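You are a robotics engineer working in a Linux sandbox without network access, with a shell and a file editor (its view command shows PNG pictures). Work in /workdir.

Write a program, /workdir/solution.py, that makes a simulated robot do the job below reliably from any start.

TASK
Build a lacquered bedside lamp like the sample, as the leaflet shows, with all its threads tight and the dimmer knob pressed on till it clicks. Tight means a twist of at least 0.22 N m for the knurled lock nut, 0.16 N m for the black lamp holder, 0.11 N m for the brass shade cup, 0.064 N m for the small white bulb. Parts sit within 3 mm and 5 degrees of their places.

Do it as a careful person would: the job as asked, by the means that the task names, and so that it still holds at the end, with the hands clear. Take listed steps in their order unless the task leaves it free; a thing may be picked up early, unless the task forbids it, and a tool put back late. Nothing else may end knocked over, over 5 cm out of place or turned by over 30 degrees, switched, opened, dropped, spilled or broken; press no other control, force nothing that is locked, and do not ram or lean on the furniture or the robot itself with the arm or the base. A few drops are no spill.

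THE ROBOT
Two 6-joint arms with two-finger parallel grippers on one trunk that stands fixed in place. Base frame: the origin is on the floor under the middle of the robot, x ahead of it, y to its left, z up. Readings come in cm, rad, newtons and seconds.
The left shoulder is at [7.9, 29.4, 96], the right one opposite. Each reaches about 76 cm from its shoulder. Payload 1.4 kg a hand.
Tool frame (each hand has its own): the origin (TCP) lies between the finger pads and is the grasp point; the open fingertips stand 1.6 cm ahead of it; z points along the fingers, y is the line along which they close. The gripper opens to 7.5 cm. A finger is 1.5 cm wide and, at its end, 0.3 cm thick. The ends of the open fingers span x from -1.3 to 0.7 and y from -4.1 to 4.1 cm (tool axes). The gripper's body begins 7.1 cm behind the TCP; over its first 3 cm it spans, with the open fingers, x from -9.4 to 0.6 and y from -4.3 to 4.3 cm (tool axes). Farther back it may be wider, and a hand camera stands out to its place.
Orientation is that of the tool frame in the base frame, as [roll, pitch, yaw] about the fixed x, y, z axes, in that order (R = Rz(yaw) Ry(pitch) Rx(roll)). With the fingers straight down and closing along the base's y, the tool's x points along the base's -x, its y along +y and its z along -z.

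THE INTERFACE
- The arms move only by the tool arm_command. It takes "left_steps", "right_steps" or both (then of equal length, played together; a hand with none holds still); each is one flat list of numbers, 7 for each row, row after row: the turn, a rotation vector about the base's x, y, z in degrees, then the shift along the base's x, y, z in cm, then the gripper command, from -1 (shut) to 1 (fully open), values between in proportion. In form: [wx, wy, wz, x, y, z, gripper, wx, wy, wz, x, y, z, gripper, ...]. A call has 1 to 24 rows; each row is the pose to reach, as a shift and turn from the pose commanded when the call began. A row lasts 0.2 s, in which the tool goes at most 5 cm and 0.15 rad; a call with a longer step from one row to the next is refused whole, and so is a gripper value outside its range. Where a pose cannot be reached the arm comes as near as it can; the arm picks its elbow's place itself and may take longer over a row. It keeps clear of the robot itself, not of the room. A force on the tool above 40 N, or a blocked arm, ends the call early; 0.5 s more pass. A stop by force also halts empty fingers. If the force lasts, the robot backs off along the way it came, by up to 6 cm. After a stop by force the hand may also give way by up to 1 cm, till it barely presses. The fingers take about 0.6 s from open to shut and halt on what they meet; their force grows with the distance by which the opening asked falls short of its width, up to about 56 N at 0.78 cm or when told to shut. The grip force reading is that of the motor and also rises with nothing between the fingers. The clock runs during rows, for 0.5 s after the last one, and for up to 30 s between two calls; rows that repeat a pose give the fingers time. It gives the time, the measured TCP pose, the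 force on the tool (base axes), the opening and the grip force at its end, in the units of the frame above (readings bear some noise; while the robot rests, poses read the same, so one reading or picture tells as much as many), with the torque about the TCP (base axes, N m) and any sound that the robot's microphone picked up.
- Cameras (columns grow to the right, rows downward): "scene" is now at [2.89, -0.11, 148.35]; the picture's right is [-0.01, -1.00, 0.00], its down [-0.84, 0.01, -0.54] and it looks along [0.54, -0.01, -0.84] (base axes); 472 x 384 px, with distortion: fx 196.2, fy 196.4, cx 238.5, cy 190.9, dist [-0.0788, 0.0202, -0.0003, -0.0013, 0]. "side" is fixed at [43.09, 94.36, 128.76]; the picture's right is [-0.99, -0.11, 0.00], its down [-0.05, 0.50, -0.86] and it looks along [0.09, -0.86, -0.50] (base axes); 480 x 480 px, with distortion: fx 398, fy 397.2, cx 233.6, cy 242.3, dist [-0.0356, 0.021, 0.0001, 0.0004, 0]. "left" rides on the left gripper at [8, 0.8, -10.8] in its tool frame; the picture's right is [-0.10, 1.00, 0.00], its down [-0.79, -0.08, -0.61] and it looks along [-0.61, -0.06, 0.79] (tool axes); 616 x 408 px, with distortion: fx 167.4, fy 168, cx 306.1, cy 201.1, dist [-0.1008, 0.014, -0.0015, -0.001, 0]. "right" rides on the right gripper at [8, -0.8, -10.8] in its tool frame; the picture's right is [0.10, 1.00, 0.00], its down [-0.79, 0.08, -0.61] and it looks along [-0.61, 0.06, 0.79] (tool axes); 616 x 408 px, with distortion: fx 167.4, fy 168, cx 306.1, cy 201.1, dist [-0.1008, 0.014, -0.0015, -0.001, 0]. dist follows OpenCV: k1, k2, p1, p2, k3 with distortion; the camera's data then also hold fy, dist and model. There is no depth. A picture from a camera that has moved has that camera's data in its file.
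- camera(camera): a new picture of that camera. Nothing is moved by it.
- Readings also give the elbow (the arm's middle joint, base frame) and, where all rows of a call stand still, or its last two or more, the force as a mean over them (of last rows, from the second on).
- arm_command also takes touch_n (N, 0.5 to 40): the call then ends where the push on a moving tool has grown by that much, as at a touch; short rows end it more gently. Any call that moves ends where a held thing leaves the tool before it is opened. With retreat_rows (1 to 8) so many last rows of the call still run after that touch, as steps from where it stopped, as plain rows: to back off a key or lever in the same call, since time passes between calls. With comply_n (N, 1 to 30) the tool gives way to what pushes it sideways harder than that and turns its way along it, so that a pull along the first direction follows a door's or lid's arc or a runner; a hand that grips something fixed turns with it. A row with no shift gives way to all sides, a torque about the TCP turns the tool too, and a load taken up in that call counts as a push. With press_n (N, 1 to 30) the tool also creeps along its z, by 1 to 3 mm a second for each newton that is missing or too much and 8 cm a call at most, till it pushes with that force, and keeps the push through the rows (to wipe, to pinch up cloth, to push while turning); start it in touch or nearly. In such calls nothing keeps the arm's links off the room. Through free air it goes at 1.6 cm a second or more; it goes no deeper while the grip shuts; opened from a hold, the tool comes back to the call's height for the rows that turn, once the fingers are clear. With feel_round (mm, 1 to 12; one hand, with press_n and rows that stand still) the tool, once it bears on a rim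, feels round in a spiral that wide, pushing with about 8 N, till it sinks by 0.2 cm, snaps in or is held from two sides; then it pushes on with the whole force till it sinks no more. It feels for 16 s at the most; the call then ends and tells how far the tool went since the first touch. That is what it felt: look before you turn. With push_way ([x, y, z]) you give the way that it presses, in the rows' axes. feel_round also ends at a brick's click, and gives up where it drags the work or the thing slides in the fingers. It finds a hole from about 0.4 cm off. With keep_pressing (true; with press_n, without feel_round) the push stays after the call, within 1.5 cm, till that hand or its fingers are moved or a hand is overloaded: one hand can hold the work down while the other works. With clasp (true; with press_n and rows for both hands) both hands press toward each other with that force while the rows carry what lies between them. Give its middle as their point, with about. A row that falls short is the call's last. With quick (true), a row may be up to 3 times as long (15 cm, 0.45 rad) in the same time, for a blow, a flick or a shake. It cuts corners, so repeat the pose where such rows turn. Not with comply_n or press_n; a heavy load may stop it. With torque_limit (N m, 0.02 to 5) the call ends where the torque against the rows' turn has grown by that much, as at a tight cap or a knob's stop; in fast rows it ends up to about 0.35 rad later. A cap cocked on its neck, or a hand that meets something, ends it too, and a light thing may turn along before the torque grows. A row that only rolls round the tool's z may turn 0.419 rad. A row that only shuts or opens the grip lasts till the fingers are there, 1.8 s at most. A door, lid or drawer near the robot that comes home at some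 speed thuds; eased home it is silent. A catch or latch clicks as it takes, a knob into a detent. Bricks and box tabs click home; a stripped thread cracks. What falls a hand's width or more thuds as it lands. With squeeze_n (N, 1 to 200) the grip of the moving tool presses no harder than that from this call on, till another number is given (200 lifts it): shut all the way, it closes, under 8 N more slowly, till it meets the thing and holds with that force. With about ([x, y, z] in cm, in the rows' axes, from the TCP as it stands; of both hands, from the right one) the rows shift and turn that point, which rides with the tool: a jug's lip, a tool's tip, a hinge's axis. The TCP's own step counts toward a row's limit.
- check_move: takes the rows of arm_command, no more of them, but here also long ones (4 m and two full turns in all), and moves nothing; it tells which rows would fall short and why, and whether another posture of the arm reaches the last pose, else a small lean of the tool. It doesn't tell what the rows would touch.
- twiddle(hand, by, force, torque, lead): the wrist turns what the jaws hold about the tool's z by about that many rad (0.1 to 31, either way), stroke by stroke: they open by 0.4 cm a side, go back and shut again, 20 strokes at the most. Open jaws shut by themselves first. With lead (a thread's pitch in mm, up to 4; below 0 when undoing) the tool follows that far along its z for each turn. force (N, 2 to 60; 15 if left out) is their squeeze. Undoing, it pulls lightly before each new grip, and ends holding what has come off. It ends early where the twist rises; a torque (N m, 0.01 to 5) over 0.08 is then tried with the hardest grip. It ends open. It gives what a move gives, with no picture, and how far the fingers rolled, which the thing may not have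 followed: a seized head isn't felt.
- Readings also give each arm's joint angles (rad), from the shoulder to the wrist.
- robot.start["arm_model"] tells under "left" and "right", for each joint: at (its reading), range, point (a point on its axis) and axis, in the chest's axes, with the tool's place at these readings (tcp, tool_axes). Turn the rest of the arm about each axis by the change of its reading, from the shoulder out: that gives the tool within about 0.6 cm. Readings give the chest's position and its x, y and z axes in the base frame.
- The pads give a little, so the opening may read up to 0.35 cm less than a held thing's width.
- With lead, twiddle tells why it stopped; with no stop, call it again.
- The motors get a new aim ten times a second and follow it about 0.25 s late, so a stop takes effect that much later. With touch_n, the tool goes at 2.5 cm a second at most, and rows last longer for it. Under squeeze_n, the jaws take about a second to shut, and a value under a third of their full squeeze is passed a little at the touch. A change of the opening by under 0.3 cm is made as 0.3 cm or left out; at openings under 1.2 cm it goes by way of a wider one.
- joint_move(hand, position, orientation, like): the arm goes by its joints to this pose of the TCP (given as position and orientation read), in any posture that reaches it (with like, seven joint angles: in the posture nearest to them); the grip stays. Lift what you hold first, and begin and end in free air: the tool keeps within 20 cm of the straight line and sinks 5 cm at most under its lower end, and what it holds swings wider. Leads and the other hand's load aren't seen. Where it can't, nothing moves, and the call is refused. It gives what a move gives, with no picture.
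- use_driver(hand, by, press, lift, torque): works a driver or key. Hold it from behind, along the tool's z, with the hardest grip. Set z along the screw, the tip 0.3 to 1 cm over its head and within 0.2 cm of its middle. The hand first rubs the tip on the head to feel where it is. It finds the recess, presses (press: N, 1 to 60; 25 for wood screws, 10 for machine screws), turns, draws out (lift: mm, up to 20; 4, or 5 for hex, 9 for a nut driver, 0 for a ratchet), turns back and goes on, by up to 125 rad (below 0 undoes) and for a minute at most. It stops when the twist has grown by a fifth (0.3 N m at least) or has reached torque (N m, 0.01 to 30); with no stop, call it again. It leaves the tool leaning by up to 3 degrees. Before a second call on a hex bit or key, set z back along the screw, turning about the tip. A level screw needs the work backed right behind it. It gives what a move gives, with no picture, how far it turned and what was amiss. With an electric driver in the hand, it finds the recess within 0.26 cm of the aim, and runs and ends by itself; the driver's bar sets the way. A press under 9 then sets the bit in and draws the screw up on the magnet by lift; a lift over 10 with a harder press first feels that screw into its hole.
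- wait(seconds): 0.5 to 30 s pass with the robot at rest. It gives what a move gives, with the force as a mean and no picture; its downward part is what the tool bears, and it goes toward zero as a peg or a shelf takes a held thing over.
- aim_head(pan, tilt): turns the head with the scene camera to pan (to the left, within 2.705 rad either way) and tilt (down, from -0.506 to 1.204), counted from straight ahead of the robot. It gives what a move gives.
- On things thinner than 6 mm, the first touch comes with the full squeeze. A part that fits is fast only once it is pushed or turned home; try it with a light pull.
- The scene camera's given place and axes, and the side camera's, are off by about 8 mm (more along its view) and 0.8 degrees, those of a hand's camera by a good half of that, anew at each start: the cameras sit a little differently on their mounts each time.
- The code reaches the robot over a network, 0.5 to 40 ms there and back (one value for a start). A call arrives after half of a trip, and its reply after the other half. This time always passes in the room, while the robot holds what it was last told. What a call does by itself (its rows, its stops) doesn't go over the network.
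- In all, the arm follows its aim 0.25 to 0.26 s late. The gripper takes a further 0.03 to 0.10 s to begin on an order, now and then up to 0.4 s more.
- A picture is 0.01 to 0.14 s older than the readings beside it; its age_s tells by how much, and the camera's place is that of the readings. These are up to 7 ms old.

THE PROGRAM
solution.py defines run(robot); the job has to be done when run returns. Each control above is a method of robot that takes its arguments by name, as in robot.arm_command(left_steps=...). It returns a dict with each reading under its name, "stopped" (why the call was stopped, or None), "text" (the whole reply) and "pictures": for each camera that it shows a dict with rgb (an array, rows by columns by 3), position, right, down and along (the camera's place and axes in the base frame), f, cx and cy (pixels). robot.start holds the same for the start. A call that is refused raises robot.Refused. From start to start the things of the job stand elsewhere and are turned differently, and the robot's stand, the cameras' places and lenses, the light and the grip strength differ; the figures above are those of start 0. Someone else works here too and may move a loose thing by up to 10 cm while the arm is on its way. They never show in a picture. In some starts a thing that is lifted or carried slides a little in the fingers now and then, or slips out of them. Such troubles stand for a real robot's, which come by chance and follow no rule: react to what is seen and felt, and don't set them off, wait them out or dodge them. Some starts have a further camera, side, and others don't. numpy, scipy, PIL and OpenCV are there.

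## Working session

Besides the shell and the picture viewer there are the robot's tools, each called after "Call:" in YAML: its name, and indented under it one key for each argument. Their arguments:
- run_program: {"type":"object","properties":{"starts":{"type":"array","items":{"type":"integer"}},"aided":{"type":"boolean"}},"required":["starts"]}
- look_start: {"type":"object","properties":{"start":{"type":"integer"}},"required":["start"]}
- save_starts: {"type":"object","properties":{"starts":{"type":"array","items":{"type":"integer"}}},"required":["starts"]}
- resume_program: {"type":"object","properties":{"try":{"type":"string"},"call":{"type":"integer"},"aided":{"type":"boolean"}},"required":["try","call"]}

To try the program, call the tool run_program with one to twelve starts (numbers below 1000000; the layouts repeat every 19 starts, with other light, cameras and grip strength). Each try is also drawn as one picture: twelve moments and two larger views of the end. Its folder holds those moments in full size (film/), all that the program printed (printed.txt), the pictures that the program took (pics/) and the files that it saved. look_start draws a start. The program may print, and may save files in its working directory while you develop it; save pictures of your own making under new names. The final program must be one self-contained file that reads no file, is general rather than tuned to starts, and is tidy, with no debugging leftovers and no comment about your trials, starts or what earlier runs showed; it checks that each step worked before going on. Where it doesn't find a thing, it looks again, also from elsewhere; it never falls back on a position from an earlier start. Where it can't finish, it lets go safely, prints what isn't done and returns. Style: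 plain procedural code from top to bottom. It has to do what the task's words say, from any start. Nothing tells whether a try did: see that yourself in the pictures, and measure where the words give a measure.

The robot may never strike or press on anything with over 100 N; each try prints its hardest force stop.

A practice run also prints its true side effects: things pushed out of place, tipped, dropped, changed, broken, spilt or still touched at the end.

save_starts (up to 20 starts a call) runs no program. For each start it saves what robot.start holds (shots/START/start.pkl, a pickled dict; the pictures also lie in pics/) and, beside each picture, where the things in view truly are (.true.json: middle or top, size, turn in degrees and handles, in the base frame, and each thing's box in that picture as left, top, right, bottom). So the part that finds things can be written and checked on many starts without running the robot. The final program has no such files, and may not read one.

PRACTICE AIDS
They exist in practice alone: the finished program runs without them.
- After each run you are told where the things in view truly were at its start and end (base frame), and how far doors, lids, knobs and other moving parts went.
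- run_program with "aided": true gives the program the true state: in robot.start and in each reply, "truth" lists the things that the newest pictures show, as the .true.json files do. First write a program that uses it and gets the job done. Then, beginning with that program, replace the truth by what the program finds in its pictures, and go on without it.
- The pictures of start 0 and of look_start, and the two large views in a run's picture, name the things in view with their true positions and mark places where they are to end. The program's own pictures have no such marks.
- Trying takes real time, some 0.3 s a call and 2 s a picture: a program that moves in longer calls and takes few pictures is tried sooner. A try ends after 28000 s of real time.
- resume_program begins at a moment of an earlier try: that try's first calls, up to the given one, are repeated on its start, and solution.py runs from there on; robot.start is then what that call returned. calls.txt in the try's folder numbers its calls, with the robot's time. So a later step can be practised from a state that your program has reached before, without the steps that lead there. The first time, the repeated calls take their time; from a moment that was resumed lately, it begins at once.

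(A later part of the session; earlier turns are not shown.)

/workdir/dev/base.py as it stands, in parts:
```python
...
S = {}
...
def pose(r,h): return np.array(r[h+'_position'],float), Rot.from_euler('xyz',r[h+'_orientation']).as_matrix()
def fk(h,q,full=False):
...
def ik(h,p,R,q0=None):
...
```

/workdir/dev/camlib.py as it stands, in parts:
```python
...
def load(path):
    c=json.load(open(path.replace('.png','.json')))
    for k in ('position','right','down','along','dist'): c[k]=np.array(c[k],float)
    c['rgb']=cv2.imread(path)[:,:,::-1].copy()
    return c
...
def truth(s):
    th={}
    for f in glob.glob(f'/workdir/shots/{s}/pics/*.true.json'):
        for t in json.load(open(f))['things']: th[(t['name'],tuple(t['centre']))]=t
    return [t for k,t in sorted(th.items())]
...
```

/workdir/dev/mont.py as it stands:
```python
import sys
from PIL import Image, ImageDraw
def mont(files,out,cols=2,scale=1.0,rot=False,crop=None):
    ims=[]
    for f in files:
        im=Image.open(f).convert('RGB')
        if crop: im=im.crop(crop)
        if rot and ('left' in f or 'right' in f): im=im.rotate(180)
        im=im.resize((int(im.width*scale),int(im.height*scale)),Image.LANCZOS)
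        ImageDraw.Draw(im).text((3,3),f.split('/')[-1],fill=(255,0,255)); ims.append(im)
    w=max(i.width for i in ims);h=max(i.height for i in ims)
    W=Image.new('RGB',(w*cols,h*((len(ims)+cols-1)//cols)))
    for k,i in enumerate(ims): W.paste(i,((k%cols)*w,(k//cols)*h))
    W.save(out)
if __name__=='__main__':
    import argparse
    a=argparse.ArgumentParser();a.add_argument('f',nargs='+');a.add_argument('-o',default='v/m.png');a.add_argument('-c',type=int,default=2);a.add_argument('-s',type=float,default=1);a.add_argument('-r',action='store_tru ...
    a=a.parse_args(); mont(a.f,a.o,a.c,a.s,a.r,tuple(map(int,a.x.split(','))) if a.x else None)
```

```bash
cd /workdir; cat > /tmp/a.py <<'E'
import sys; sys.path.insert(0,'dev')
from camlib import *
import base as B
st=pickle.load(open('shots/0/start.pkl','rb'))
L=pickle.load(open('runs/004_start0/log.pkl','rb'))
for h in ('left','right'):
    B.S[h]=dict(m=st['arm_model'][h],q=np.array(st['arm_model'][h]['at'])[B.IDX])
    E=[];T=[];D=[]
    for tag,d in L:
        if 't' not in d or tag!='go '+h: continue
        p,R=B.pose(d,h);qr=np.array(d[h+'_joint angles'])[B.IDX];q=B.ik(h,p,R,qr)[0]
        D.append(q-qr)
        P,Tt,ax,pt=B.fk(h,q,True);J=np.vstack([np.cross(ax,P-pt).T/100,ax.T])
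        T.append(J.T@np.r_[d[h+'_force'],d[h+'_wrist_torque']]);E.append(d[h+'_cmd'][2]-q)
    E=np.array(E);T=np.array(T);print(h,len(E),np.mean(D,0)*1e3,np.std(D,0)*1e3)
    for j in range(6):
        A=np.c_[E[:,j],np.ones(len(E))];s=np.linalg.lstsq(A,T[:,j],rcond=None)[0];print(j,s,np.std(T[:,j]-A@s).round(3),(1e3*E[:,j]).round().astype(int)[:26])
for s in range(19):
    st=pickle.load(open(f'shots/{s}/start.pkl','rb'))
    b=[t for t in truth(s) if 'bulb' in t['name']]
    print(s,st['left_position'],st['right_position'],st['chest position'],st['head pan, tilt'],[(t['centre'][:2],t['yaw']) for t in b])
E
python3 /tmp/a.py
```

```text
left 29 [-0.114 -0.049  0.452 -0.417  0.061 -0.091] [0.665 0.914 1.288 0.889 0.992 0.823]
0 [-30.147  -0.013] 0.326 [-9  9  6  0  7 -4  7 -5  4 -6 -3  5  0  0  5 -6  5 -4  2  4 -4 -3  3 -4 -5  8]
1 [16.344  0.214] 0.89 [ 17  14 -14 -17  13  10  16 -11  11  15 -17  10  19 -11 -19  28 -20 -21  26 -13  19 -22  13  21 -24 -14]
2 [-95.636  -0.082] 0.745 [-18  13 -15 -17  27   7 -13  12 -15 -25  16  12 -17 -23  17 -32   9  10 -26  10 -21  19  14 -21  13   3]
3 [34.256  0.183] 1.024 [ -6 -22  12  13 -32  15 -13 -22  15  10 -18 -19  12  19 -22  29 -17 -14  20 -21  18 -19 -21 -12  13  15]
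4 [4.31  0.014] 0.129 [-20  -7   8   9  15 -11  -1 -17  16  -9 -13  12  -9  -9  -6   8 -10  15 -17   7  13  11  12  -8  11  13]
5 [-5.282  0.01 ] 0.083 [-33  14 -11  13  11   2 -11 -13  11  16 -11  13 -11 -13  -6  12  13  11 -13  13  17  14  15  -9  12  16]
right 29 [ 0.174  0.047  0.125 -0.347  0.105  0.034] [0.865 0.992 1.142 1.238 1.126 1.033]
0 [-34.012   0.051] 0.231 [ -6   3   7  -6   4  -6  -2   2 -12  -6   4  -5   5   5  -2  -1   6  -4   1  -3   3  10  -1  -2   7  -7]
1 [19.913  0.108] 0.575 [ 15 -12  12 -16  21 -18 -11  18 -16  16 -20  16  17 -26 -16   2  18  22 -16 -18 -21 -14  14  19 -15  15]
2 [-95.319  -0.134] 0.517 [-20  14  17 -22 -24  13 -15 -24  14 -22  19 -16 -11  16  11  12 -18 -19  16  19  12  18 -22 -23  10 -22]
3 [32.022  0.093] 0.965 [ -3 -19 -24  15  20  -8  18  13 -19 -15  17   9   4 -22  14 -19  11  10 -18 -28  12 -20  14  18 -12  14]
4 [-0.301 -0.039] 0.129 [-12  11   4 -10 -12  10  -7  11   1 -11  10  -4   9   9  -5  -8   6  13   9  12  -6  -2  13 -10  13   8]
5 [-4.306  0.023] 0.086 [ 35   5 -12   8 -11   9  -9   5 -15 -13   7  11  11 -12  -7  -9 -10   8   8  -4  -8  -9  -7  -3  13   8]
0 [34.61, 19.4, 96.41] [27.64, -43.63, 96.1] [0.0, 0.02, 96.01] [-0.014, 1.005] [([44.3, -37.1], -118.0)]
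1 [30.19, 13.73, 101.28] [27.31, -44.88, 99.75] [0.0, 0.0, 96.01] [-0.005, 1.026] [([52.5, -37.0], -117.0)]
2 [27.72, 44.12, 99.32] [34.93, -18.23, 96.52] [0.01, -0.01, 96.01] [0.065, 1.035] [([35.9, -24.9], 99.0)]
3 [29.99, 14.81, 96.4] [30.89, -12.75, 96.46] [0.0, 0.01, 95.99] [0.051, 1.044] [([48.8, -11.7], -31.0)]
4 [31.8, 9.36, 96.57] [26.02, -46.83, 96.22] [0.01, 0.03, 95.98] [-0.012, 0.876] [([49.8, -45.4], -27.0)]
5 [31.77, 9.69, 96.61] [30.46, -13.36, 96.45] [0.0, -0.0, 96.0] [-0.035, 0.937] [([41.6, -22.5], 152.0)]
6 [31.22, 24.44, 96.36] [26.4, -6.21, 96.54] [-0.0, -0.01, 95.99] [0.283, 1.082] [([55.6, -8.1], -126.0)]
7 [29.77, 15.4, 96.43] [27.28, -44.52, 101.02] [0.0, -0.0, 96.0] [0.206, 1.122] [([40.1, -20.1], 80.0)]
8 [34.88, 18.38, 96.45] [28.52, -42.58, 96.2] [-0.01, -0.0, 96.02] [0.106, 1.07] [([29.7, -21.1], -83.0)]
9 [29.45, 15.73, 102.75] [30.78, -12.46, 96.51] [-0.01, -0.01, 96.01] [0.15, 1.049] [([65.5, -7.8], 167.0)]
10 [26.0, 46.29, 96.03] [30.38, -13.43, 96.48] [-0.02, -0.0, 96.0] [0.106, 1.019] [([42.0, -26.6], 74.0)]
11 [29.13, 26.52, 101.47] [29.61, -40.61, 96.34] [-0.0, 0.01, 96.0] [0.073, 1.026] [([34.7, -8.0], -74.0)]
12 [28.93, 16.6, 101.54] [30.42, -13.31, 96.48] [0.01, 0.01, 96.01] [0.005, 1.051] [([50.1, -16.3], -24.0)]
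13 [27.07, 44.93, 96.18] [30.4, -13.48, 96.45] [0.01, -0.0, 95.99] [0.033, 1.037] [([37.4, -22.6], -74.0)]
14 [35.86, 27.76, 96.5] [26.39, -6.1, 96.59] [0.0, 0.0, 95.99] [0.127, 1.086] [([42.4, -32.8], 166.0)]
15 [26.41, 57.86, 96.47] [29.3, -40.82, 96.18] [-0.02, 0.02, 95.99] [0.077, 1.025] [([47.5, -0.6], 119.0)]
16 [29.55, 15.33, 101.98] [31.84, -10.09, 96.51] [0.01, 0.02, 96.01] [0.038, 1.033] [([30.7, -32.6], -178.0)]
17 [27.98, 43.49, 96.04] [30.38, -14.19, 102.08] [-0.01, 0.0, 96.0] [0.019, 0.916] [([46.2, -32.1], 75.0)]
18 [28.07, 18.24, 99.67] [26.84, -4.42, 96.52] [-0.01, -0.0, 96.0] [0.211, 1.042] [([56.1, -29.8], -65.0)]
```

```bash
cd /workdir; python3 dev/mont.py -c 3 -s 1.3 shots/{1,2,3,4,5,6}/pics/*scene.png; ls shots/1/pics
```

```text
000_left.json
000_left.png
000_left.true.json
000_right.json
000_right.png
000_right.true.json
000_scene.json
000_scene.png
000_scene.true.json
000_side.json
000_side.png
000_side.true.json
```

View /workdir/v/m.png

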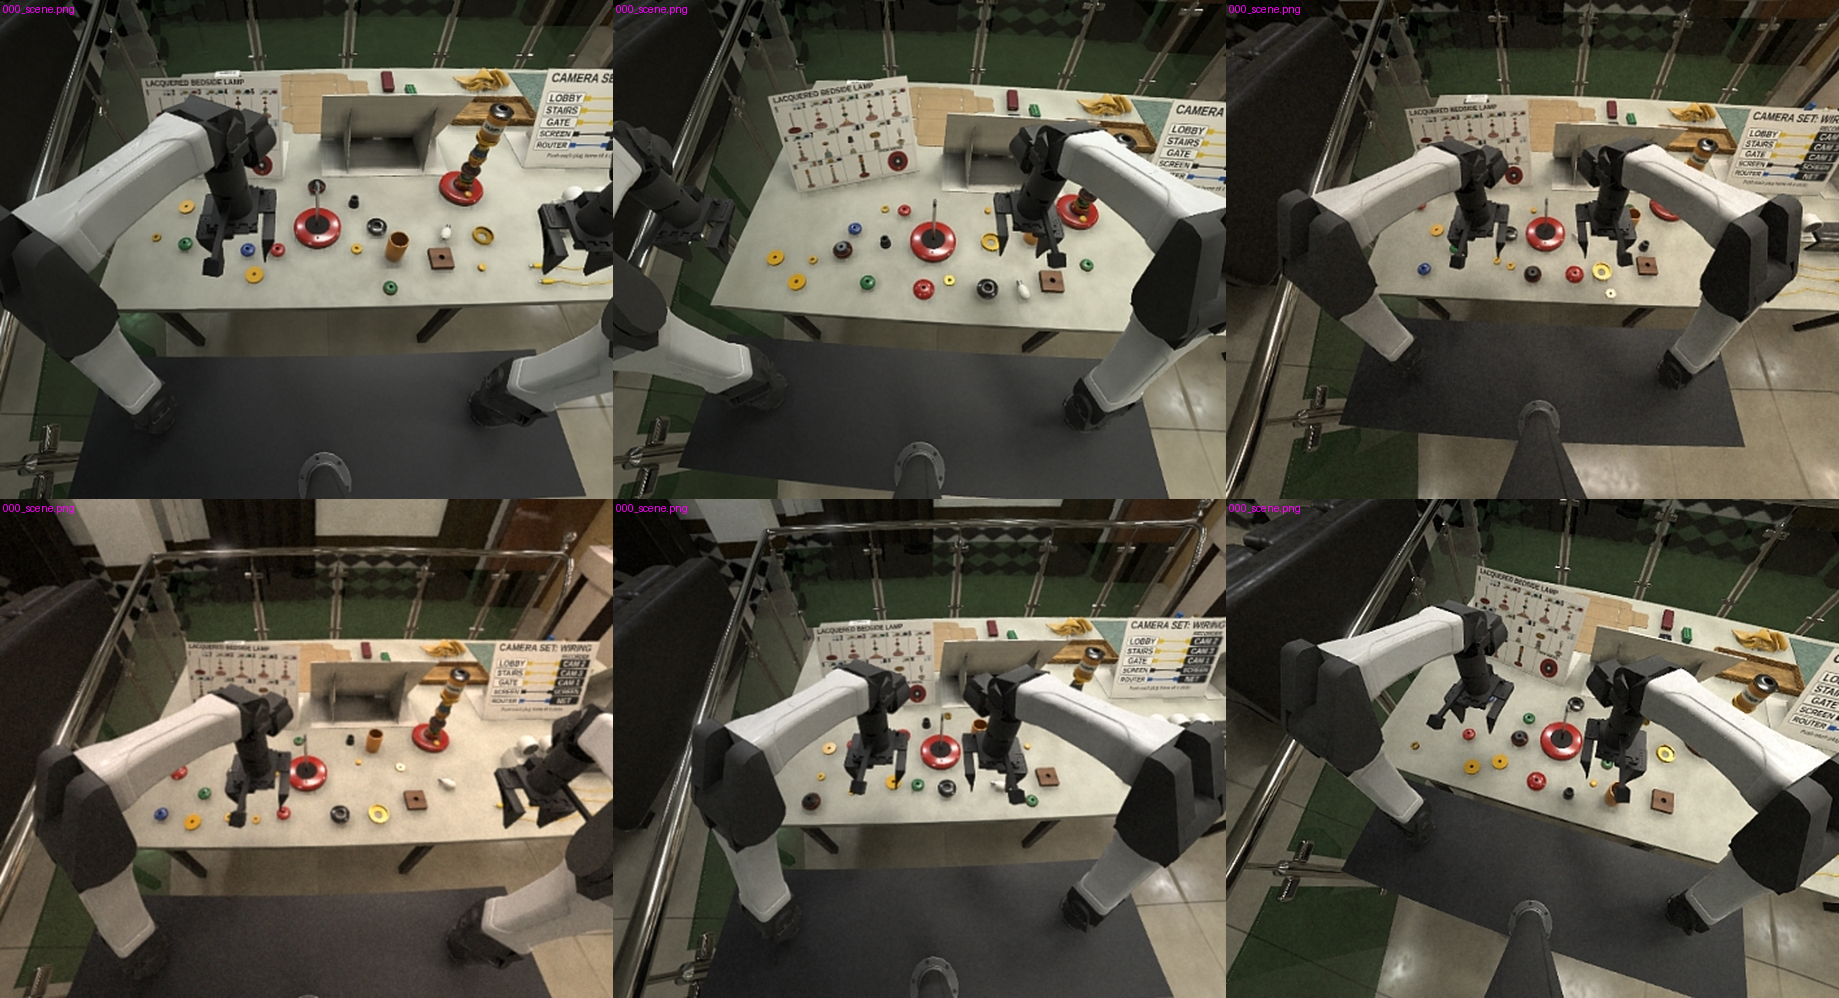

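```bash
cd /workdir; mkdir -p src; cat > src/10_motion.py <<'E'
import cv2
import numpy as np
from scipy.optimize import linear_sum_assignment
from scipy.spatial.transform import Rotation

# ---------------------------------------------------------------- geometry

UP = np.array([0.0, 0.0, 1.0])


def turn(vector):
    return cv2.Rodrigues(np.asarray(vector, float))[0]


def turn_of(matrix):
    return Rotation.from_matrix(matrix).as_rotvec()


def frame(position=(0, 0, 0), rotation=np.eye(3)):
    result = np.eye(4)
    result[:3, :3], result[:3, 3] = rotation, position
    return result


def turn_about(point, vector):
    rotation = turn(vector)
    return frame(point - rotation @ point, rotation)


def apply(pose, points):
    return np.asarray(points) @ pose[:3, :3].T + pose[:3, 3]


def hand_pose(position, tilt, heading):
    """Tool frame with level jaws whose fingers lean from straight down toward the heading."""
    rotation = Rotation.from_euler("ZY", [heading, -tilt], degrees=True).as_matrix()
    return frame(position, rotation @ np.diag([-1.0, 1.0, -1.0]))


# ---------------------------------------------------------------- arm model

HANDS = ("left", "right")
JOINTS = [0, 1, 3, 4, 5, 6]
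FRICTION = np.array([0.006, 0.017, 0.016, 0.020, 0.012, 0.012])
GEAR_PLAY = 0.002
ARM = {}
STATE = {}
BELIEF = {}


def chain(hand, q, stand=np.eye(4)):
    """Tool frame, joint axes and points on them for the joint angles q."""
    arm = ARM[hand]
    pose = stand @ arm["chest"]
    axes, points = np.zeros((6, 3)), np.zeros((6, 3))
    for k in range(6):
        axes[k], points[k] = pose[:3, :3] @ arm["axis"][k], apply(pose, arm["point"][k])
        pose = pose @ turn_about(arm["point"][k], arm["axis"][k] * (q[k] - arm["at"][k]))
    return pose @ arm["tool"], axes, points


def solve(hand, goal, q, stand=np.eye(4), margin=0.0):
    """Joint angles near q that put the tool at the goal frame, or None."""
    low, high = ARM[hand]["range"].T
    for _ in range(25):
        tool, axes, points = chain(hand, q, stand)
        error = np.r_[goal[:3, 3] - tool[:3, 3], 20 * turn_of(goal[:3, :3] @ tool[:3, :3].T)]
        if np.linalg.norm(error) < 0.002:
            return q
        jacobian = np.c_[np.cross(axes, tool[:3, 3] - points), 20 * axes].T
        step = np.linalg.solve(jacobian.T @ jacobian + 0.2 * np.eye(6), jacobian.T @ error)
        q = np.clip(q + step / max(1, np.abs(step).max() / 0.5), low + margin, high - margin)
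    return None


def read(reply):
    """Takes over the readings of a reply."""
    STATE["reply"] = reply
    for hand, arm in ARM.items():
        rotation = Rotation.from_euler("xyz", reply[hand + "_orientation"]).as_matrix()
        coarse = np.array(reply[hand + "_joint angles"])[JOINTS]
        fine = solve(hand, frame(reply[hand + "_position"], rotation), coarse)
        motor = coarse if fine is None else fine
        arm["way"] = np.clip(arm["way"] + (motor - arm["motor"]) / GEAR_PLAY, -1, 1)
        arm["motor"], arm["width"] = motor, reply[hand + "_width"]


def set_up_arms(robot):
    STATE["robot"] = robot
    start = robot.start
    for hand in HANDS:
        model = start["arm_model"][hand]
        at, axis = np.array(model["at"])[JOINTS], np.array(model["axis"])[JOINTS]
        ARM[hand] = dict(
            at=at, axis=axis / np.linalg.norm(axis, axis=1, keepdims=True),
            point=np.array(model["point"])[JOINTS], range=np.array(model["range"])[JOINTS],
            chest=frame(start["chest position"], np.array(start["chest axes"]).T),
            tool=frame(model["tcp"], Rotation.from_matrix(np.array(model["tool_axes"]).T).as_matrix()),
            motor=at, command=at, way=np.zeros(6), grip=1.0, friction=np.array([FRICTION, FRICTION]))
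    read(start)


# ---------------------------------------------------------------- motion

def send(hand, commands, **options):
    """Plays a list of motor commands; tells whether all of them ran."""
    arm = ARM[hand]
    rows, last = [], arm["command"]
    for q in commands:
        before, after = chain(hand, last)[0], chain(hand, q)[0]
        count = int(max(np.linalg.norm(after[:3, 3] - before[:3, 3]) / 4.6,
                        np.linalg.norm(turn_of(after[:3, :3] @ before[:3, :3].T)) / 0.14)) + 1
        rows += list(np.linspace(last, q, count + 1)[1:])
        last = q
    for first in range(0, len(rows), 24):
        origin, steps = chain(hand, arm["command"])[0], []
        for q in rows[first:first + 24]:
            pose = chain(hand, q)[0]
            steps += [*np.degrees(turn_of(pose[:3, :3] @ origin[:3, :3].T)), *(pose[:3, 3] - origin[:3, 3]), arm["grip"]]
        reply = STATE["robot"].arm_command(**{hand + "_steps": [float(value) for value in steps]}, **options)
        read(reply)
        arm["command"] = q
        if reply["stopped"]:
            return False
    return True
E
cat > dev/dbg.py <<'E'

import pickle, time
np.set_printoptions(precision=3, suppress=True, linewidth=220)
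LOG = []
def wrap(robot):
    class W:
        start = robot.start
        Refused = robot.Refused
        calls = 0
        def __getattr__(self, name):
            def f(**kw):
                r = getattr(robot, name)(**kw)
                W.calls += 1
                LOG.append((name, kw, r))
                extra = [l for l in r['text'].split('\n') if l and not l.startswith(('left_', 'right_', 'chest', 'head', 't:', 'taken', 'left joints', 'right joints'))]
                if extra: print('   >>', W.calls, name, extra)
                return r
            return f
    return W()
def dump():
    pickle.dump(dict(start=STATE['robot'].start, log=LOG), open('log.pkl', 'wb'))
E
cat src/10_motion.py dev/dbg.py > solution.py; cat >> solution.py <<'E'

def follow(hand, path, share=1.0, rest=2):
    arm = ARM[hand]
    last, command, commands = arm['motor'], arm['command'], []
    for q in path:
        step = q - last
        moving = np.abs(step) > 0.0008
        command = np.where(moving, q + share*np.where(step > 0, arm['friction'][0], -arm['friction'][1]), command)
        last = np.where(moving, q, last)
        commands.append(command)
    return send(hand, commands + commands[-1:]*rest)
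def sweep(hand, a, b, pace=1.0):
    A, B = chain(hand,a)[0], chain(hand,b)[0]
    n = int(max(np.linalg.norm(A[:3,3]-B[:3,3])/2.8, np.abs(b-a).max()/0.08, np.linalg.norm(turn_of(A[:3,:3]@B[:3,:3].T))/0.08)/pace)+3
    s = (1-np.cos(np.arange(1,n+1)*np.pi/n))/2
    return a + s[:,None]*(b-a)
def rep(hand, q, tag):
    arm=ARM[hand]
    print(tag, hand[0], 'err', (1e3*(q-arm['motor'])).round(1), 'lag', (1e3*(arm['command']-arm['motor'])).round(1), 'mm', (10*(chain(hand,q)[0]-chain(hand,arm['motor'])[0])[:3,3]).round(1))
def run(robot):
    robot = wrap(robot)
    set_up_arms(robot)
    rng=np.random.default_rng(0)
    for hand, s in (('left',1),('right',-1)):
        arm=ARM[hand]
        for k in range(7):
            while True:
                az=s*rng.uniform(-25,15); r=rng.uniform(35,46)
                q=solve(hand,hand_pose([6+r*np.cos(np.radians(az)),30*s+r*np.sin(np.radians(az)),rng.uniform(97,100)],rng.uniform(25,48),az+rng.uniform(-30,30)),arm['motor'],margin=.06)
                if q is not None: break
            way=np.sign(q-arm['motor'])
            follow(hand,sweep(hand,arm['motor'],q),0.8)
            print(way); rep(hand,q,'main')
            send(hand,[arm['command']]*3); rep(hand,q,'wait')
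            for i in range(3):
                e=q-arm['motor']; lag=arm['command']-arm['motor']
                c=np.where(np.abs(e)<0.0006,arm['command'],np.where(e*lag>0,arm['command']+e,q+0.8*np.sign(e)*FRICTION))
                send(hand,[c]*3); rep(hand,q,'fix ')
        q=solve(hand,hand_pose([22,42*s,99],10,0),arm['motor'],margin=.06)
        follow(hand,sweep(hand,arm['motor'],q),0.8)
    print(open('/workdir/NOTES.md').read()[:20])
    dump()
E
```

```text
(no output)
```

Call:
run_program:
  starts: [1]

```text
start 1: the program ran to its end; ended at 110 s after 72 calls; force stops 0; side effects: none; picture: runs/007_start1/film.png
truly, at the start (base frame, cm): red cone middle [60.2, 29.3, 74.9], turned -102.0 degrees; yellow disc middle [40.3, 17.1, 74.4], turned -115.0 degrees; green bead middle [50.3, 37.8, 74.9], turned 98.0 degrees; brass spacer middle [53.0, 47.3, 74.4], turned -73.0 degrees; black vase middle [70.7, -0.1, 75.6], turned -12.0 degrees; brass spacer middle [67.1, 20.6, 74.4], turned 26.0 degrees; red bead middle [47.7, 11.1, 74.9], turned 171.0 degrees; yellow disc middle [64.3, 40.4, 74.4], turned 124.0 degrees; blue bead middle [47.9, 19.5, 74.9], turned 123.0 degrees; green neck middle [35.8, -18.5, 74.7], turned -61.0 degrees; amber lamp shade middle [46.1, -20.9, 77.9], turned 27.0 degrees; black shade crown middle [54.8, -17.2, 75.0], turned 103.0 degrees; knurled lock nut middle [47.9, -10.7, 74.4], turned 151.0 degrees; black lamp holder middle [64.0, -11.3, 75.7], turned -92.0 degrees; brass shade cup middle [51.4, -47.8, 74.7], turned 65.0 degrees; small white bulb middle [52.5, -37.0, 75.3], turned -117.0 degrees
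truly, at the end (base frame, cm): red cone middle [60.2, 29.3, 74.9], turned -102.0 degrees; yellow disc middle [40.3, 17.1, 74.4], turned -115.0 degrees; green bead middle [50.3, 37.8, 74.9], turned 98.0 degrees; brass spacer middle [53.0, 47.3, 74.4], turned -73.0 degrees; black vase middle [70.7, -0.1, 75.6], turned -12.0 degrees; brass spacer middle [67.1, 20.6, 74.4], turned 26.0 degrees; red bead middle [47.7, 11.1, 74.9], turned 171.0 degrees; yellow disc middle [64.3, 40.4, 74.4], turned 124.0 degrees; blue bead middle [47.9, 19.5, 74.9], turned 123.0 degrees; green neck middle [35.8, -18.5, 74.7], turned -61.0 degrees; amber lamp shade middle [46.1, -20.9, 77.9], turned 27.0 degrees; black shade crown middle [54.8, -17.2, 75.0], turned 103.0 degrees; knurled lock nut middle [47.9, -10.7, 74.4], turned 151.0 degrees; black lamp holder middle [64.0, -11.3, 75.7], turned -92.0 degrees; brass shade cup middle [51.4, -47.8, 74.7], turned 65.0 degrees; small white bulb middle [52.5, -37.0, 75.3], turned -117.0 degrees
  -8.4  2.   6.8] lag [ -3.8  11.6 -16.7   7.6  -8.3  -7.3] mm [-0.2  0.8 -0.3]
fix  r err [-3.  -2.5 -3.1  5.9 -1.1  4.8] lag [  1.8 -16.1   9.7 -10.1   8.5  14.4] mm [-0.9 -0.6  1.5]
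fix  r err [ 1.5  1.  -2.9 -1.5  3.1 -6.6] lag [ -3.3 -15.  -15.7  14.5  -6.5   7.8] mm [ 1.1 -0.5  0.6]
[ 1.  1. -1.  1.  1.  1.]
main r err [  4.5  -2.7 -11.   -0.6   5.2   1.2] lag [  9.3  10.5 -23.8  15.   14.8  10.8] mm [2.6 0.6 4.5]
wait r err [  4.   -1.9 -10.8   0.2   3.7   1. ] lag [  8.8  11.3 -23.6  15.7  13.3  10.6] mm [2.4 0.7 4.1]
fix  r err [-0.  -1.1  1.6 -3.3  0.8 -2.8] lag [  8.8 -14.7 -22.   12.2  14.1   7.8] mm [ 0.3 -0.3  0.1]
fix  r err [-2.  -0.9 -0.7  2.9 -4.7 -1.5] lag [  6.8 -15.5  12.1 -13.1   9.4 -11.1] mm [-0.6  0.   0.3]
fix  r err [ 2.  -0.2 -0.6 -5.3 -0.6 -3. ] lag [ -2.8 -15.7 -13.4  10.7 -10.2 -14.1] mm [1.4 0.6 0.6]
[ 1.  1. -1. -1.  1.  1.]
main r err [ 2.7  2.5 -8.1  2.   1.6  1.5] lag [  7.5  16.1 -20.9 -14.   11.2  11.1] mm [1.1 1.4 1.6]
wait r err [ 2.1  3.5 -9.2  3.7  0.4  1.4] lag [  6.9  17.1 -22.  -12.3  10.   11. ] mm [1.  1.3 1.4]
fix  r err [-1.5  3.3 -5.3  0.6 -3.  -3.3] lag [  5.4  20.4 -27.3  16.6   6.6   7.7] mm [1.1 0.2 0.4]
fix  r err [ 2.7 -2.5  3.4 -3.7 -1.1 -1.8] lag [ -2.1  17.9 -23.9  12.3 -10.7 -11.4] mm [-0.4  1.1  0.1]
fix  r err [-1.1  1.1 -2.5  1.3 -0.4 -1.7] lag [  3.7 -12.5  10.3 -14.7 -11.1 -13.1] mm [ 0.4 -0.3  0.3]
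[-1. -1.  1. -1. -1. -1.]
main r err [-4.1 -5.2  7.5 -4.   3.  -4. ] lag [ -8.9 -18.8  20.3 -20.   -6.6 -13.6] mm [-0.8 -2.4 -0.4]
wait r err [-3.8 -4.8  6.7 -3.5  3.2 -3.8] lag [ -8.6 -18.4  19.5 -19.5  -6.4 -13.4] mm [-0.7 -2.3 -0.3]
fix  r err [-4.3 -0.3 -0.8  0.  -3.3 -2.5] lag [-12.9 -18.7  18.7 -19.5   6.3 -15.9] mm [ 0.3 -1.1  0.3]
fix  r err [ 0.6  8.2  0.3  3.7 -0.1  0.3] lag [-12.3 -10.3 -12.5 -15.9  -9.7 -15.6] mm [-0.8  0.1 -3.4]
fix  r err [ 3.6  1.5  3.2 -1.7  0.7  6.6] lag [-9.4 15.1 -9.6 14.3 -8.9 -9.3] mm [-0.6  1.4 -1.5]
[-1.  1. -1.  1.  1.  1.]
main r err [ 0.3  1.8 -9.1 -2.2  6.2  3.2] lag [ -4.5  15.4 -21.9  13.8  15.8  12.8] mm [ 2.6 -0.7  2.8]
wait r err [ 0.1  1.9 -9.1 -1.8  4.7  1.4] lag [ -4.7  15.5 -21.9  14.2  14.3  11. ] mm [ 2.5 -0.6  2.7]
fix  r err [ 0.1 -0.3 -3.   4.4 -2.7 -1.8] lag [ -4.7  15.2 -24.9 -11.6  11.6   9.2] mm [-0.4  0.4  0.7]
fix  r err [-0.6 -0.2 -1.2  1.  -1.1  0.6] lag [ -5.4  15.3 -26.1  17.  -10.7  -9. ] mm [ 0.  -0.   0.4]
fix  r err [ 0.7  0.7 -1.5  1.5  1.3  1.9] lag [ -4.1  16.2 -27.6  18.5  -9.4  -7.7] mm [0.  0.1 0.2]
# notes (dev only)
-
```

```bash
cd /workdir; head -42 runs/007_start1/printed.txt
```

```text
[-1. -1.  1. -1.  1. -1.]
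main l err [-4.5 -9.5 -0.1  3.8 -1.4 -4.2] lag [ -9.3 -23.1  12.7 -12.2   8.2 -13.8] mm [-1.   1.7  3.2]
wait l err [-4.2 -9.1 -1.   4.4 -1.3 -3.9] lag [ -9.  -22.7  11.8 -11.6   8.3 -13.5] mm [-0.9  1.6  3.3]
fix  l err [-2.5  5.  -0.4  3.6  2.1  3.3] lag [-11.5 -17.7 -13.2  19.6  -7.5 -10.2] mm [-0.6  1.2 -1.9]
fix  l err [ 3.6  3.3  0.3 -7.5 -1.9  0.7] lag [ -7.9  16.9 -12.5  12.1   7.7  10.3] mm [ 1.8 -1.7 -0.9]
fix  l err [-1.8 -0.9  2.3  3.4  1.4 -2.9] lag [  3.   16.  -10.5 -12.6  -8.2   7.4] mm [-1.4  1.1 -0.6]
[-1. -1. -1. -1.  1.  1.]
main l err [ -2.9 -10.8  -2.3  -2.4   2.8   1.7] lag [ -7.7 -23.9 -14.4 -18.4  12.4  11.3] mm [0.4 1.7 5.4]
wait l err [ -1.9 -10.6  -1.5  -2.2   5.2   2.8] lag [ -6.7 -23.7 -13.6 -18.2  14.8  12.4] mm [0.2 1.6 5.1]
fix  l err [-0.9 -4.  -2.   6.4 -2.6 -0.7] lag [ -7.6 -27.7 -15.6 -11.8  12.1  11.7] mm [-1.1 -0.1  1.6]
fix  l err [ 0.2  8.1 -3.1  4.3  1.4  2.2] lag [ -7.4 -19.5 -18.7  20.3  -8.2  -7.4] mm [ 0.   0.1 -2.5]
fix  l err [ 3.2  5.9 -3.  -2.7 -0.7  0.2] lag [ -4.4  19.5 -21.7  17.7   8.9   9.8] mm [ 1.7 -1.2 -1. ]
[ 1. -1.  1.  1. -1. -1.]
main l err [ 1.6 -9.3  2.3 -3.   1.1 -0.5] lag [  5.7 -22.9  15.1  13.   -8.5 -10.1] mm [-0.1 -0.4  2.5]
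wait l err [ 1.3 -8.8  1.9 -3.   1.  -0.7] lag [  5.4 -22.4  14.7  13.   -8.6 -10.3] mm [-0.  -0.3  2.5]
fix  l err [ 0.3  1.2  1.6  0.6 -3.6 -1.9] lag [  5.7 -21.2  16.3 -15.4   6.  -12.3] mm [-0.4 -0.7 -1. ]
fix  l err [-0.  -1.4 -0.6 -4.  -0.4  3. ] lag [  5.4  12.2  15.7  12.  -10.   -9.2] mm [ 1.1 -0.1  0.9]
fix  l err [-0.   0.8 -0.2  4.4  3.   1.6] lag [  5.4 -12.8 -13.  -11.6  -6.6  11.2] mm [-1.   0.3 -0.5]
[ 1.  1. -1. -1. -1. -1.]
main l err [ 5.2  0.4  2.2 -6.6  4.3 -3.1] lag [ 10.   14.  -10.6 -22.6  -5.3 -12.7] mm [ 0.5 -1.7 -0.4]
wait l err [ 5.  -0.1  3.2 -7.1  4.2 -3.2] lag [  9.8  13.5  -9.6 -23.1  -5.4 -12.8] mm [ 0.4 -1.6 -0.5]
fix  l err [-2.1  0.8  0.5  7.2 -1.4  2. ] lag [  7.8  14.4  13.3 -15.9   8.2 -10.9] mm [-1.5  1.1 -1.2]
fix  l err [ 4.6 -0.6  1.4 -6.9  4.5  2.4] lag [-0.2 13.8 14.2  9.1 -5.1 12. ] mm [ 0.7 -1.7  0.3]
fix  l err [ 0.8 -0.1  0.8 -6.4  0.5 -0.8] lag [  5.6  14.3  15.1 -22.4  10.1  11.2] mm [ 1.1 -0.6  0.3]
[ 1. -1.  1. -1.  1.  1.]
main l err [ 2.6 -7.2 11.1 -8.8  3.4  2.2] lag [  7.4 -20.8  23.9 -24.8  13.   11.8] mm [-1.  -0.  -0.6]
wait l err [ 2.2 -7.  10.6 -8.4  3.1  1.9] lag [  7.  -20.6  23.4 -24.4  12.7  11.5] mm [-0.9  0.1 -0.5]
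fix  l err [-0.4  1.6 -4.9  7.  -1.7  0.7] lag [  6.6 -19.   18.4 -17.4  11.   12.2] mm [-0.3 -0.   0.4]
fix  l err [-4.  -1.3 -2.8  4.1  0.4 -6.2] lag [  3.   12.3 -15.6  20.1  -9.2   6. ] mm [0.5 1.8 1. ]
fix  l err [ 0.1  0.8 -4.7 -1.4 -0.4 -3.6] lag [ -4.7 -12.8 -20.3  18.7 -10.  -13.2] mm [ 1.3 -0.5  1.6]
[-1.  1. -1.  1.  1.  1.]
main l err [ -0.    9.  -17.9   4.4   0.8   1.5] lag [ -4.8  22.6 -30.7  20.4  10.4  11.1] mm [ 3.3 -0.6  2.2]
wait l err [  0.3   8.8 -17.2   4.    1.    1.7] lag [ -4.5  22.4 -30.   20.   10.6  11.3] mm [ 3.2 -0.7  2.1]
fix  l err [ 0.7 -5.1 10.1 -7.6 -0.4 -3.1] lag [ -4.1  17.2 -19.9  12.4  10.1   8.2] mm [-0.8 -0.1 -0.6]
fix  l err [-0.9 -2.7  8.2 -5.   0.7 -0.8] lag [  3.9 -16.3  21.  -21.   11.3 -10.4] mm [-0.7  0.7 -1.3]
fix  l err [ 1.3 -2.7 -0.2  0.2 -0.7  2.7] lag [ -3.5 -19.   20.8 -20.8  10.6  -7.8] mm [-0.2 -0.8  1.2]
[-1. -1.  1. -1. -1. -1.]
main l err [-3.8 -4.3  4.4 -3.   2.   0.3] lag [ -8.6 -17.9  17.2 -19.   -7.6  -9.3] mm [-0.6  1.8  0.4]
wait l err [-3.8 -4.4  4.  -2.6  2.   0.3] lag [ -8.6 -18.   16.8 -18.6  -7.6  -9.3] mm [-0.6  1.8  0.5]
fix  l err [-0.6  2.4 -5.8  6.3 -3.9  2.1] lag [ -9.2 -15.5  11.  -12.3   5.7  -7.5] mm [ 0.2 -0.5  0.5]
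fix  l err [ 1.1 -0.1 -3.4 -3.5 -0.2  0.1] lag [ -7.5  13.5 -16.2  12.5  -9.8   9.7] mm [ 1.6 -0.4  1.8]
fix  l err [-2.   1.1 -4.   1.1  8.1 -0.6] lag [  2.8  14.7 -20.2 -14.9  -1.5   9. ] mm [0.7 2.2 1. ]
```

```bash
cd /workdir
cat src/10_motion.py dev/dbg.py > solution.py; cat >> solution.py <<'E'

def follow(hand, path, share=1.0, rest=2):
    arm = ARM[hand]
    last, command, commands = arm['motor'], arm['command'], []
    for q in path:
        step = q - last
        moving = np.abs(step) > 0.0008
        command = np.where(moving, q + share*np.where(step > 0, arm['friction'][0], -arm['friction'][1]), command)
        last = np.where(moving, q, last)
        commands.append(command)
    return send(hand, commands + commands[-1:]*rest)
def sweep(hand, a, b, pace=1.0):
    A, B = chain(hand,a)[0], chain(hand,b)[0]
    n = int(max(np.linalg.norm(A[:3,3]-B[:3,3])/2.8, np.abs(b-a).max()/0.08, np.linalg.norm(turn_of(A[:3,:3]@B[:3,:3].T))/0.08)/pace)+3
    s = (1-np.cos(np.arange(1,n+1)*np.pi/n))/2
    return a + s[:,None]*(b-a)
def goto(hand,x,y,z,tilt,head,g):
    s=1 if hand=='left' else -1; arm=ARM[hand]; arm['grip']=g
    q=solve(hand,hand_pose([x,y*s,z],tilt,head*s),arm['motor'],margin=.06)
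    if q is None: print('unreachable',x,y,z,tilt,head); return
    follow(hand,sweep(hand,arm['motor'],q))
def run(robot):
    robot = wrap(robot)
    set_up_arms(robot)
    for hand in HANDS: goto(hand,22,42,99,10,-15,1.0)
    robot.camera(camera='scene')
    for hand in HANDS:
        for p in ((36,40,97,5,5,1.),(46,36,97,20,-15,0.),(46,20,98,40,15,1.),(42,9,97,20,-10,-.6),(33,14,97,0,-45,1.),(46,28,99,45,-40,1.),(22,42,99,10,-15,1.)):
            goto(hand,*p); robot.camera(camera=hand)
    dump()
E
```

```text
(no output)
```

Call:
run_program:
  starts: [0]

```text
start 0: the program ran to its end; ended at 52 s after 31 calls; force stops 0; side effects: none; picture: runs/008_start0/film.png
truly, at the start (base frame, cm): red cone middle [37.6, 9.6, 74.9], turned 43.0 degrees; yellow disc middle [44.5, 44.5, 74.4], turned -46.0 degrees; green bead middle [68.5, 36.2, 74.9], turned -47.0 degrees; brass spacer middle [56.9, 34.2, 74.4], turned 66.0 degrees; black vase middle [54.0, 25.7, 75.6], turned -28.0 degrees; brass spacer middle [52.7, 41.0, 74.4], turned 56.0 degrees; red bead middle [44.0, 21.2, 74.9], turned -10.0 degrees; yellow disc middle [40.2, 31.5, 74.4], turned -21.0 degrees; blue bead middle [66.5, 44.6, 74.9], turned -105.0 degrees; green neck middle [68.5, 10.5, 74.7], turned 16.0 degrees; amber lamp shade middle [55.9, -27.6, 77.9], turned -107.0 degrees; black shade crown middle [59.2, -13.8, 75.0], turned 63.0 degrees; knurled lock nut middle [43.4, -3.7, 74.4], turned 81.0 degrees; black lamp holder middle [52.7, -37.5, 75.7], turned 28.0 degrees; brass shade cup middle [67.4, -3.2, 74.7], turned -7.0 degrees; small white bulb middle [44.3, -37.1, 75.3], turned -118.0 degrees
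truly, at the end (base frame, cm): red cone middle [37.6, 9.6, 74.9], turned 43.0 degrees; yellow disc middle [44.5, 44.5, 74.4], turned -46.0 degrees; green bead middle [68.5, 36.2, 74.9], turned -47.0 degrees; brass spacer middle [56.9, 34.2, 74.4], turned 66.0 degrees; black vase middle [54.0, 25.7, 75.6], turned -28.0 degrees; brass spacer middle [52.7, 41.0, 74.4], turned 56.0 degrees; red bead middle [44.0, 21.2, 74.9], turned -10.0 degrees; yellow disc middle [40.2, 31.5, 74.4], turned -21.0 degrees; blue bead middle [66.5, 44.6, 74.9], turned -105.0 degrees; green neck middle [68.5, 10.5, 74.7], turned 16.0 degrees; amber lamp shade middle [55.9, -27.6, 77.9], turned -107.0 degrees; black shade crown middle [59.2, -13.8, 75.0], turned 63.0 degrees; knurled lock nut middle [43.4, -3.7, 74.4], turned 81.0 degrees; black lamp holder middle [52.7, -37.5, 75.7], turned 28.0 degrees; brass shade cup middle [67.4, -3.2, 74.7], turned -7.0 degrees; small white bulb middle [44.3, -37.1, 75.3], turned -118.0 degrees
```

```bash
cd /workdir; ls runs/008_start0/pics; python3 dev/mont.py -r -c 3 -s 1 runs/008_start0/pics/0{03,05,07,09,11,13,15,19,21,23,25,29}*.png
```

```text
000_left.json
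000_left.png
000_right.json
000_right.png
000_scene.json
000_scene.png
000_side.json
000_side.png
004_scene.json
004_scene.png
006_left.json
006_left.png
009_left.json
009_left.png
011_left.json
011_left.png
014_left.json
014_left.png
016_left.json
016_left.png
019_left.json
019_left.png
021_left.json
021_left.png
024_right.json
024_right.png
026_right.json
026_right.png
029_right.json
029_right.png
031_right.json
031_right.png
034_right.json
034_right.png
036_right.json
036_right.png
039_right.json
039_right.pngTraceback (most recent call last):
  File "/workdir/dev/mont.py", line 18, in <module>
    a=a.parse_args(); mont(a.f,a.o,a.c,a.s,a.r,tuple(map(int,a.x.split(','))) if a.x else None)
                      ~~~~^^^^^^^^^^^^^^^^^^^^^^^^^^^^^^^^^^^^^^^^^^^^^^^^^^^^^^^^^^^^^^^^^^^^^
  File "/workdir/dev/mont.py", line 6, in mont
    im=Image.open(f).convert('RGB')
       ~~~~~~~~~~^^^
    fp = builtins.open(filename, "rb")
FileNotFoundError: [Errno 2] No such file or directory: 'runs/008_start0/pics/003*.png'
```

View /workdir/v/m.png

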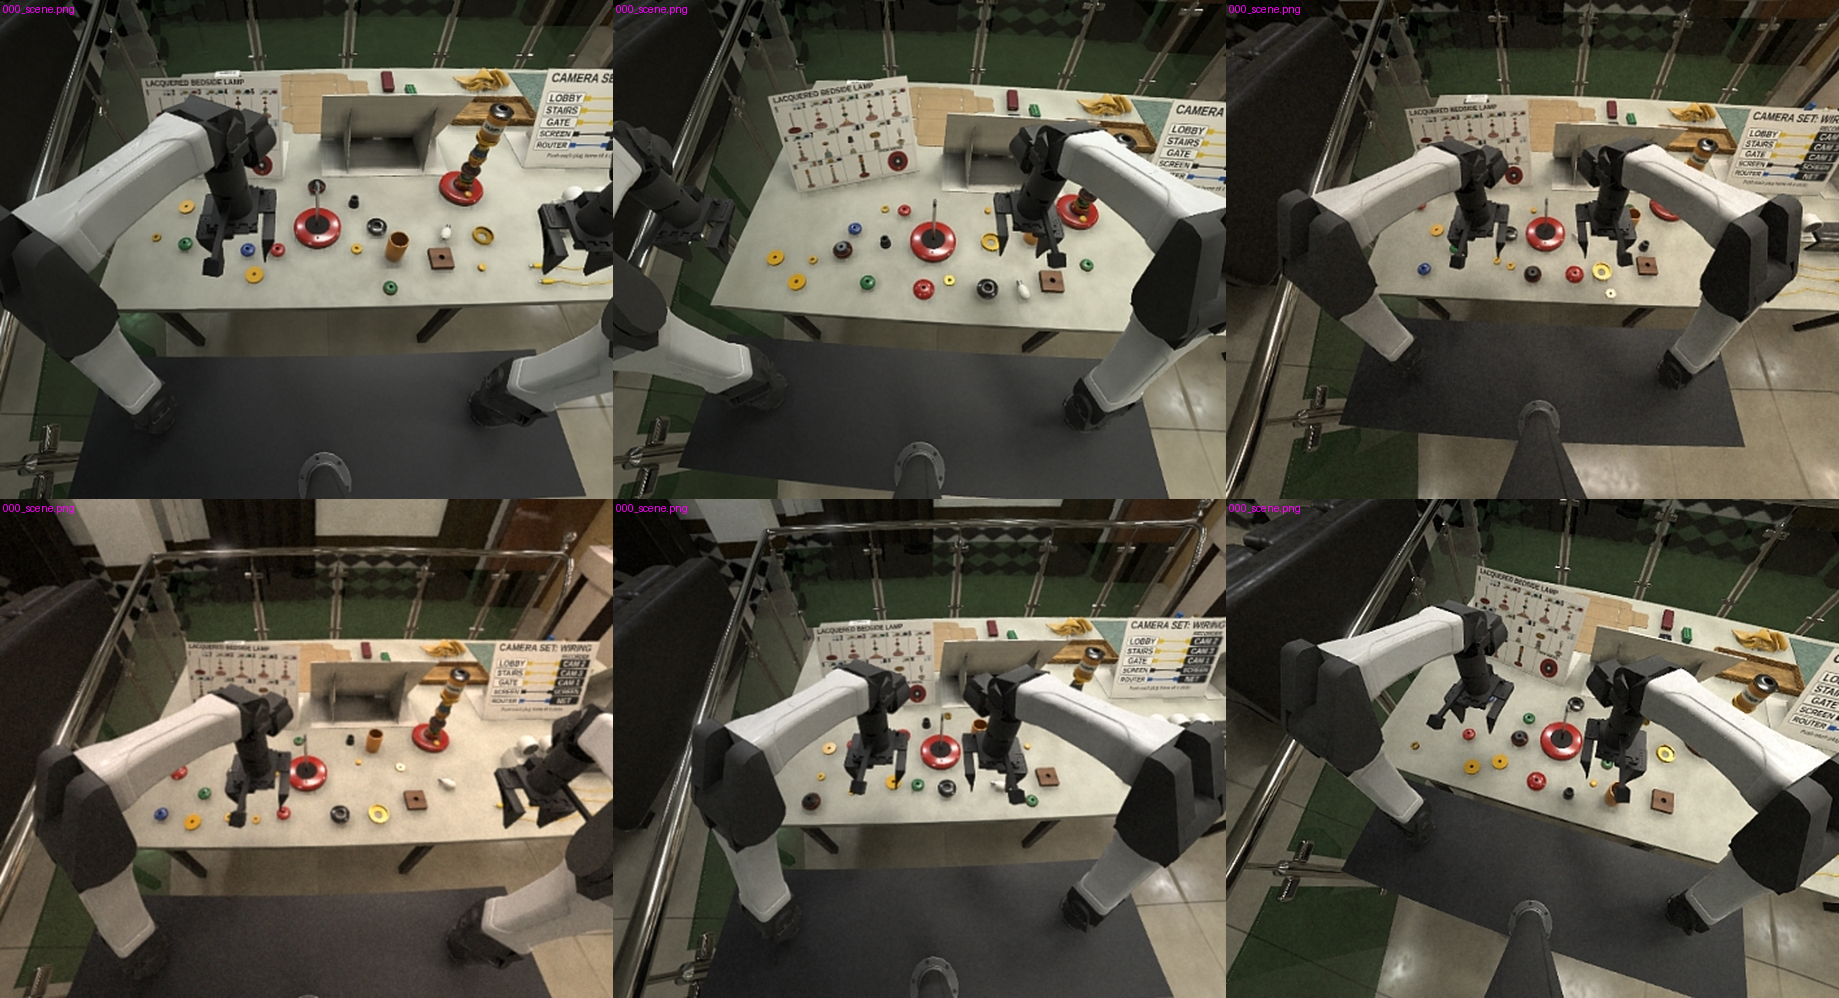

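```bash
cd /workdir; python3 dev/mont.py -r -c 3 -s 1 runs/008_start0/pics/0{04,06,09,11,14,16,19,24,26,29,31,34}*.png
```

```text
(no output)
```

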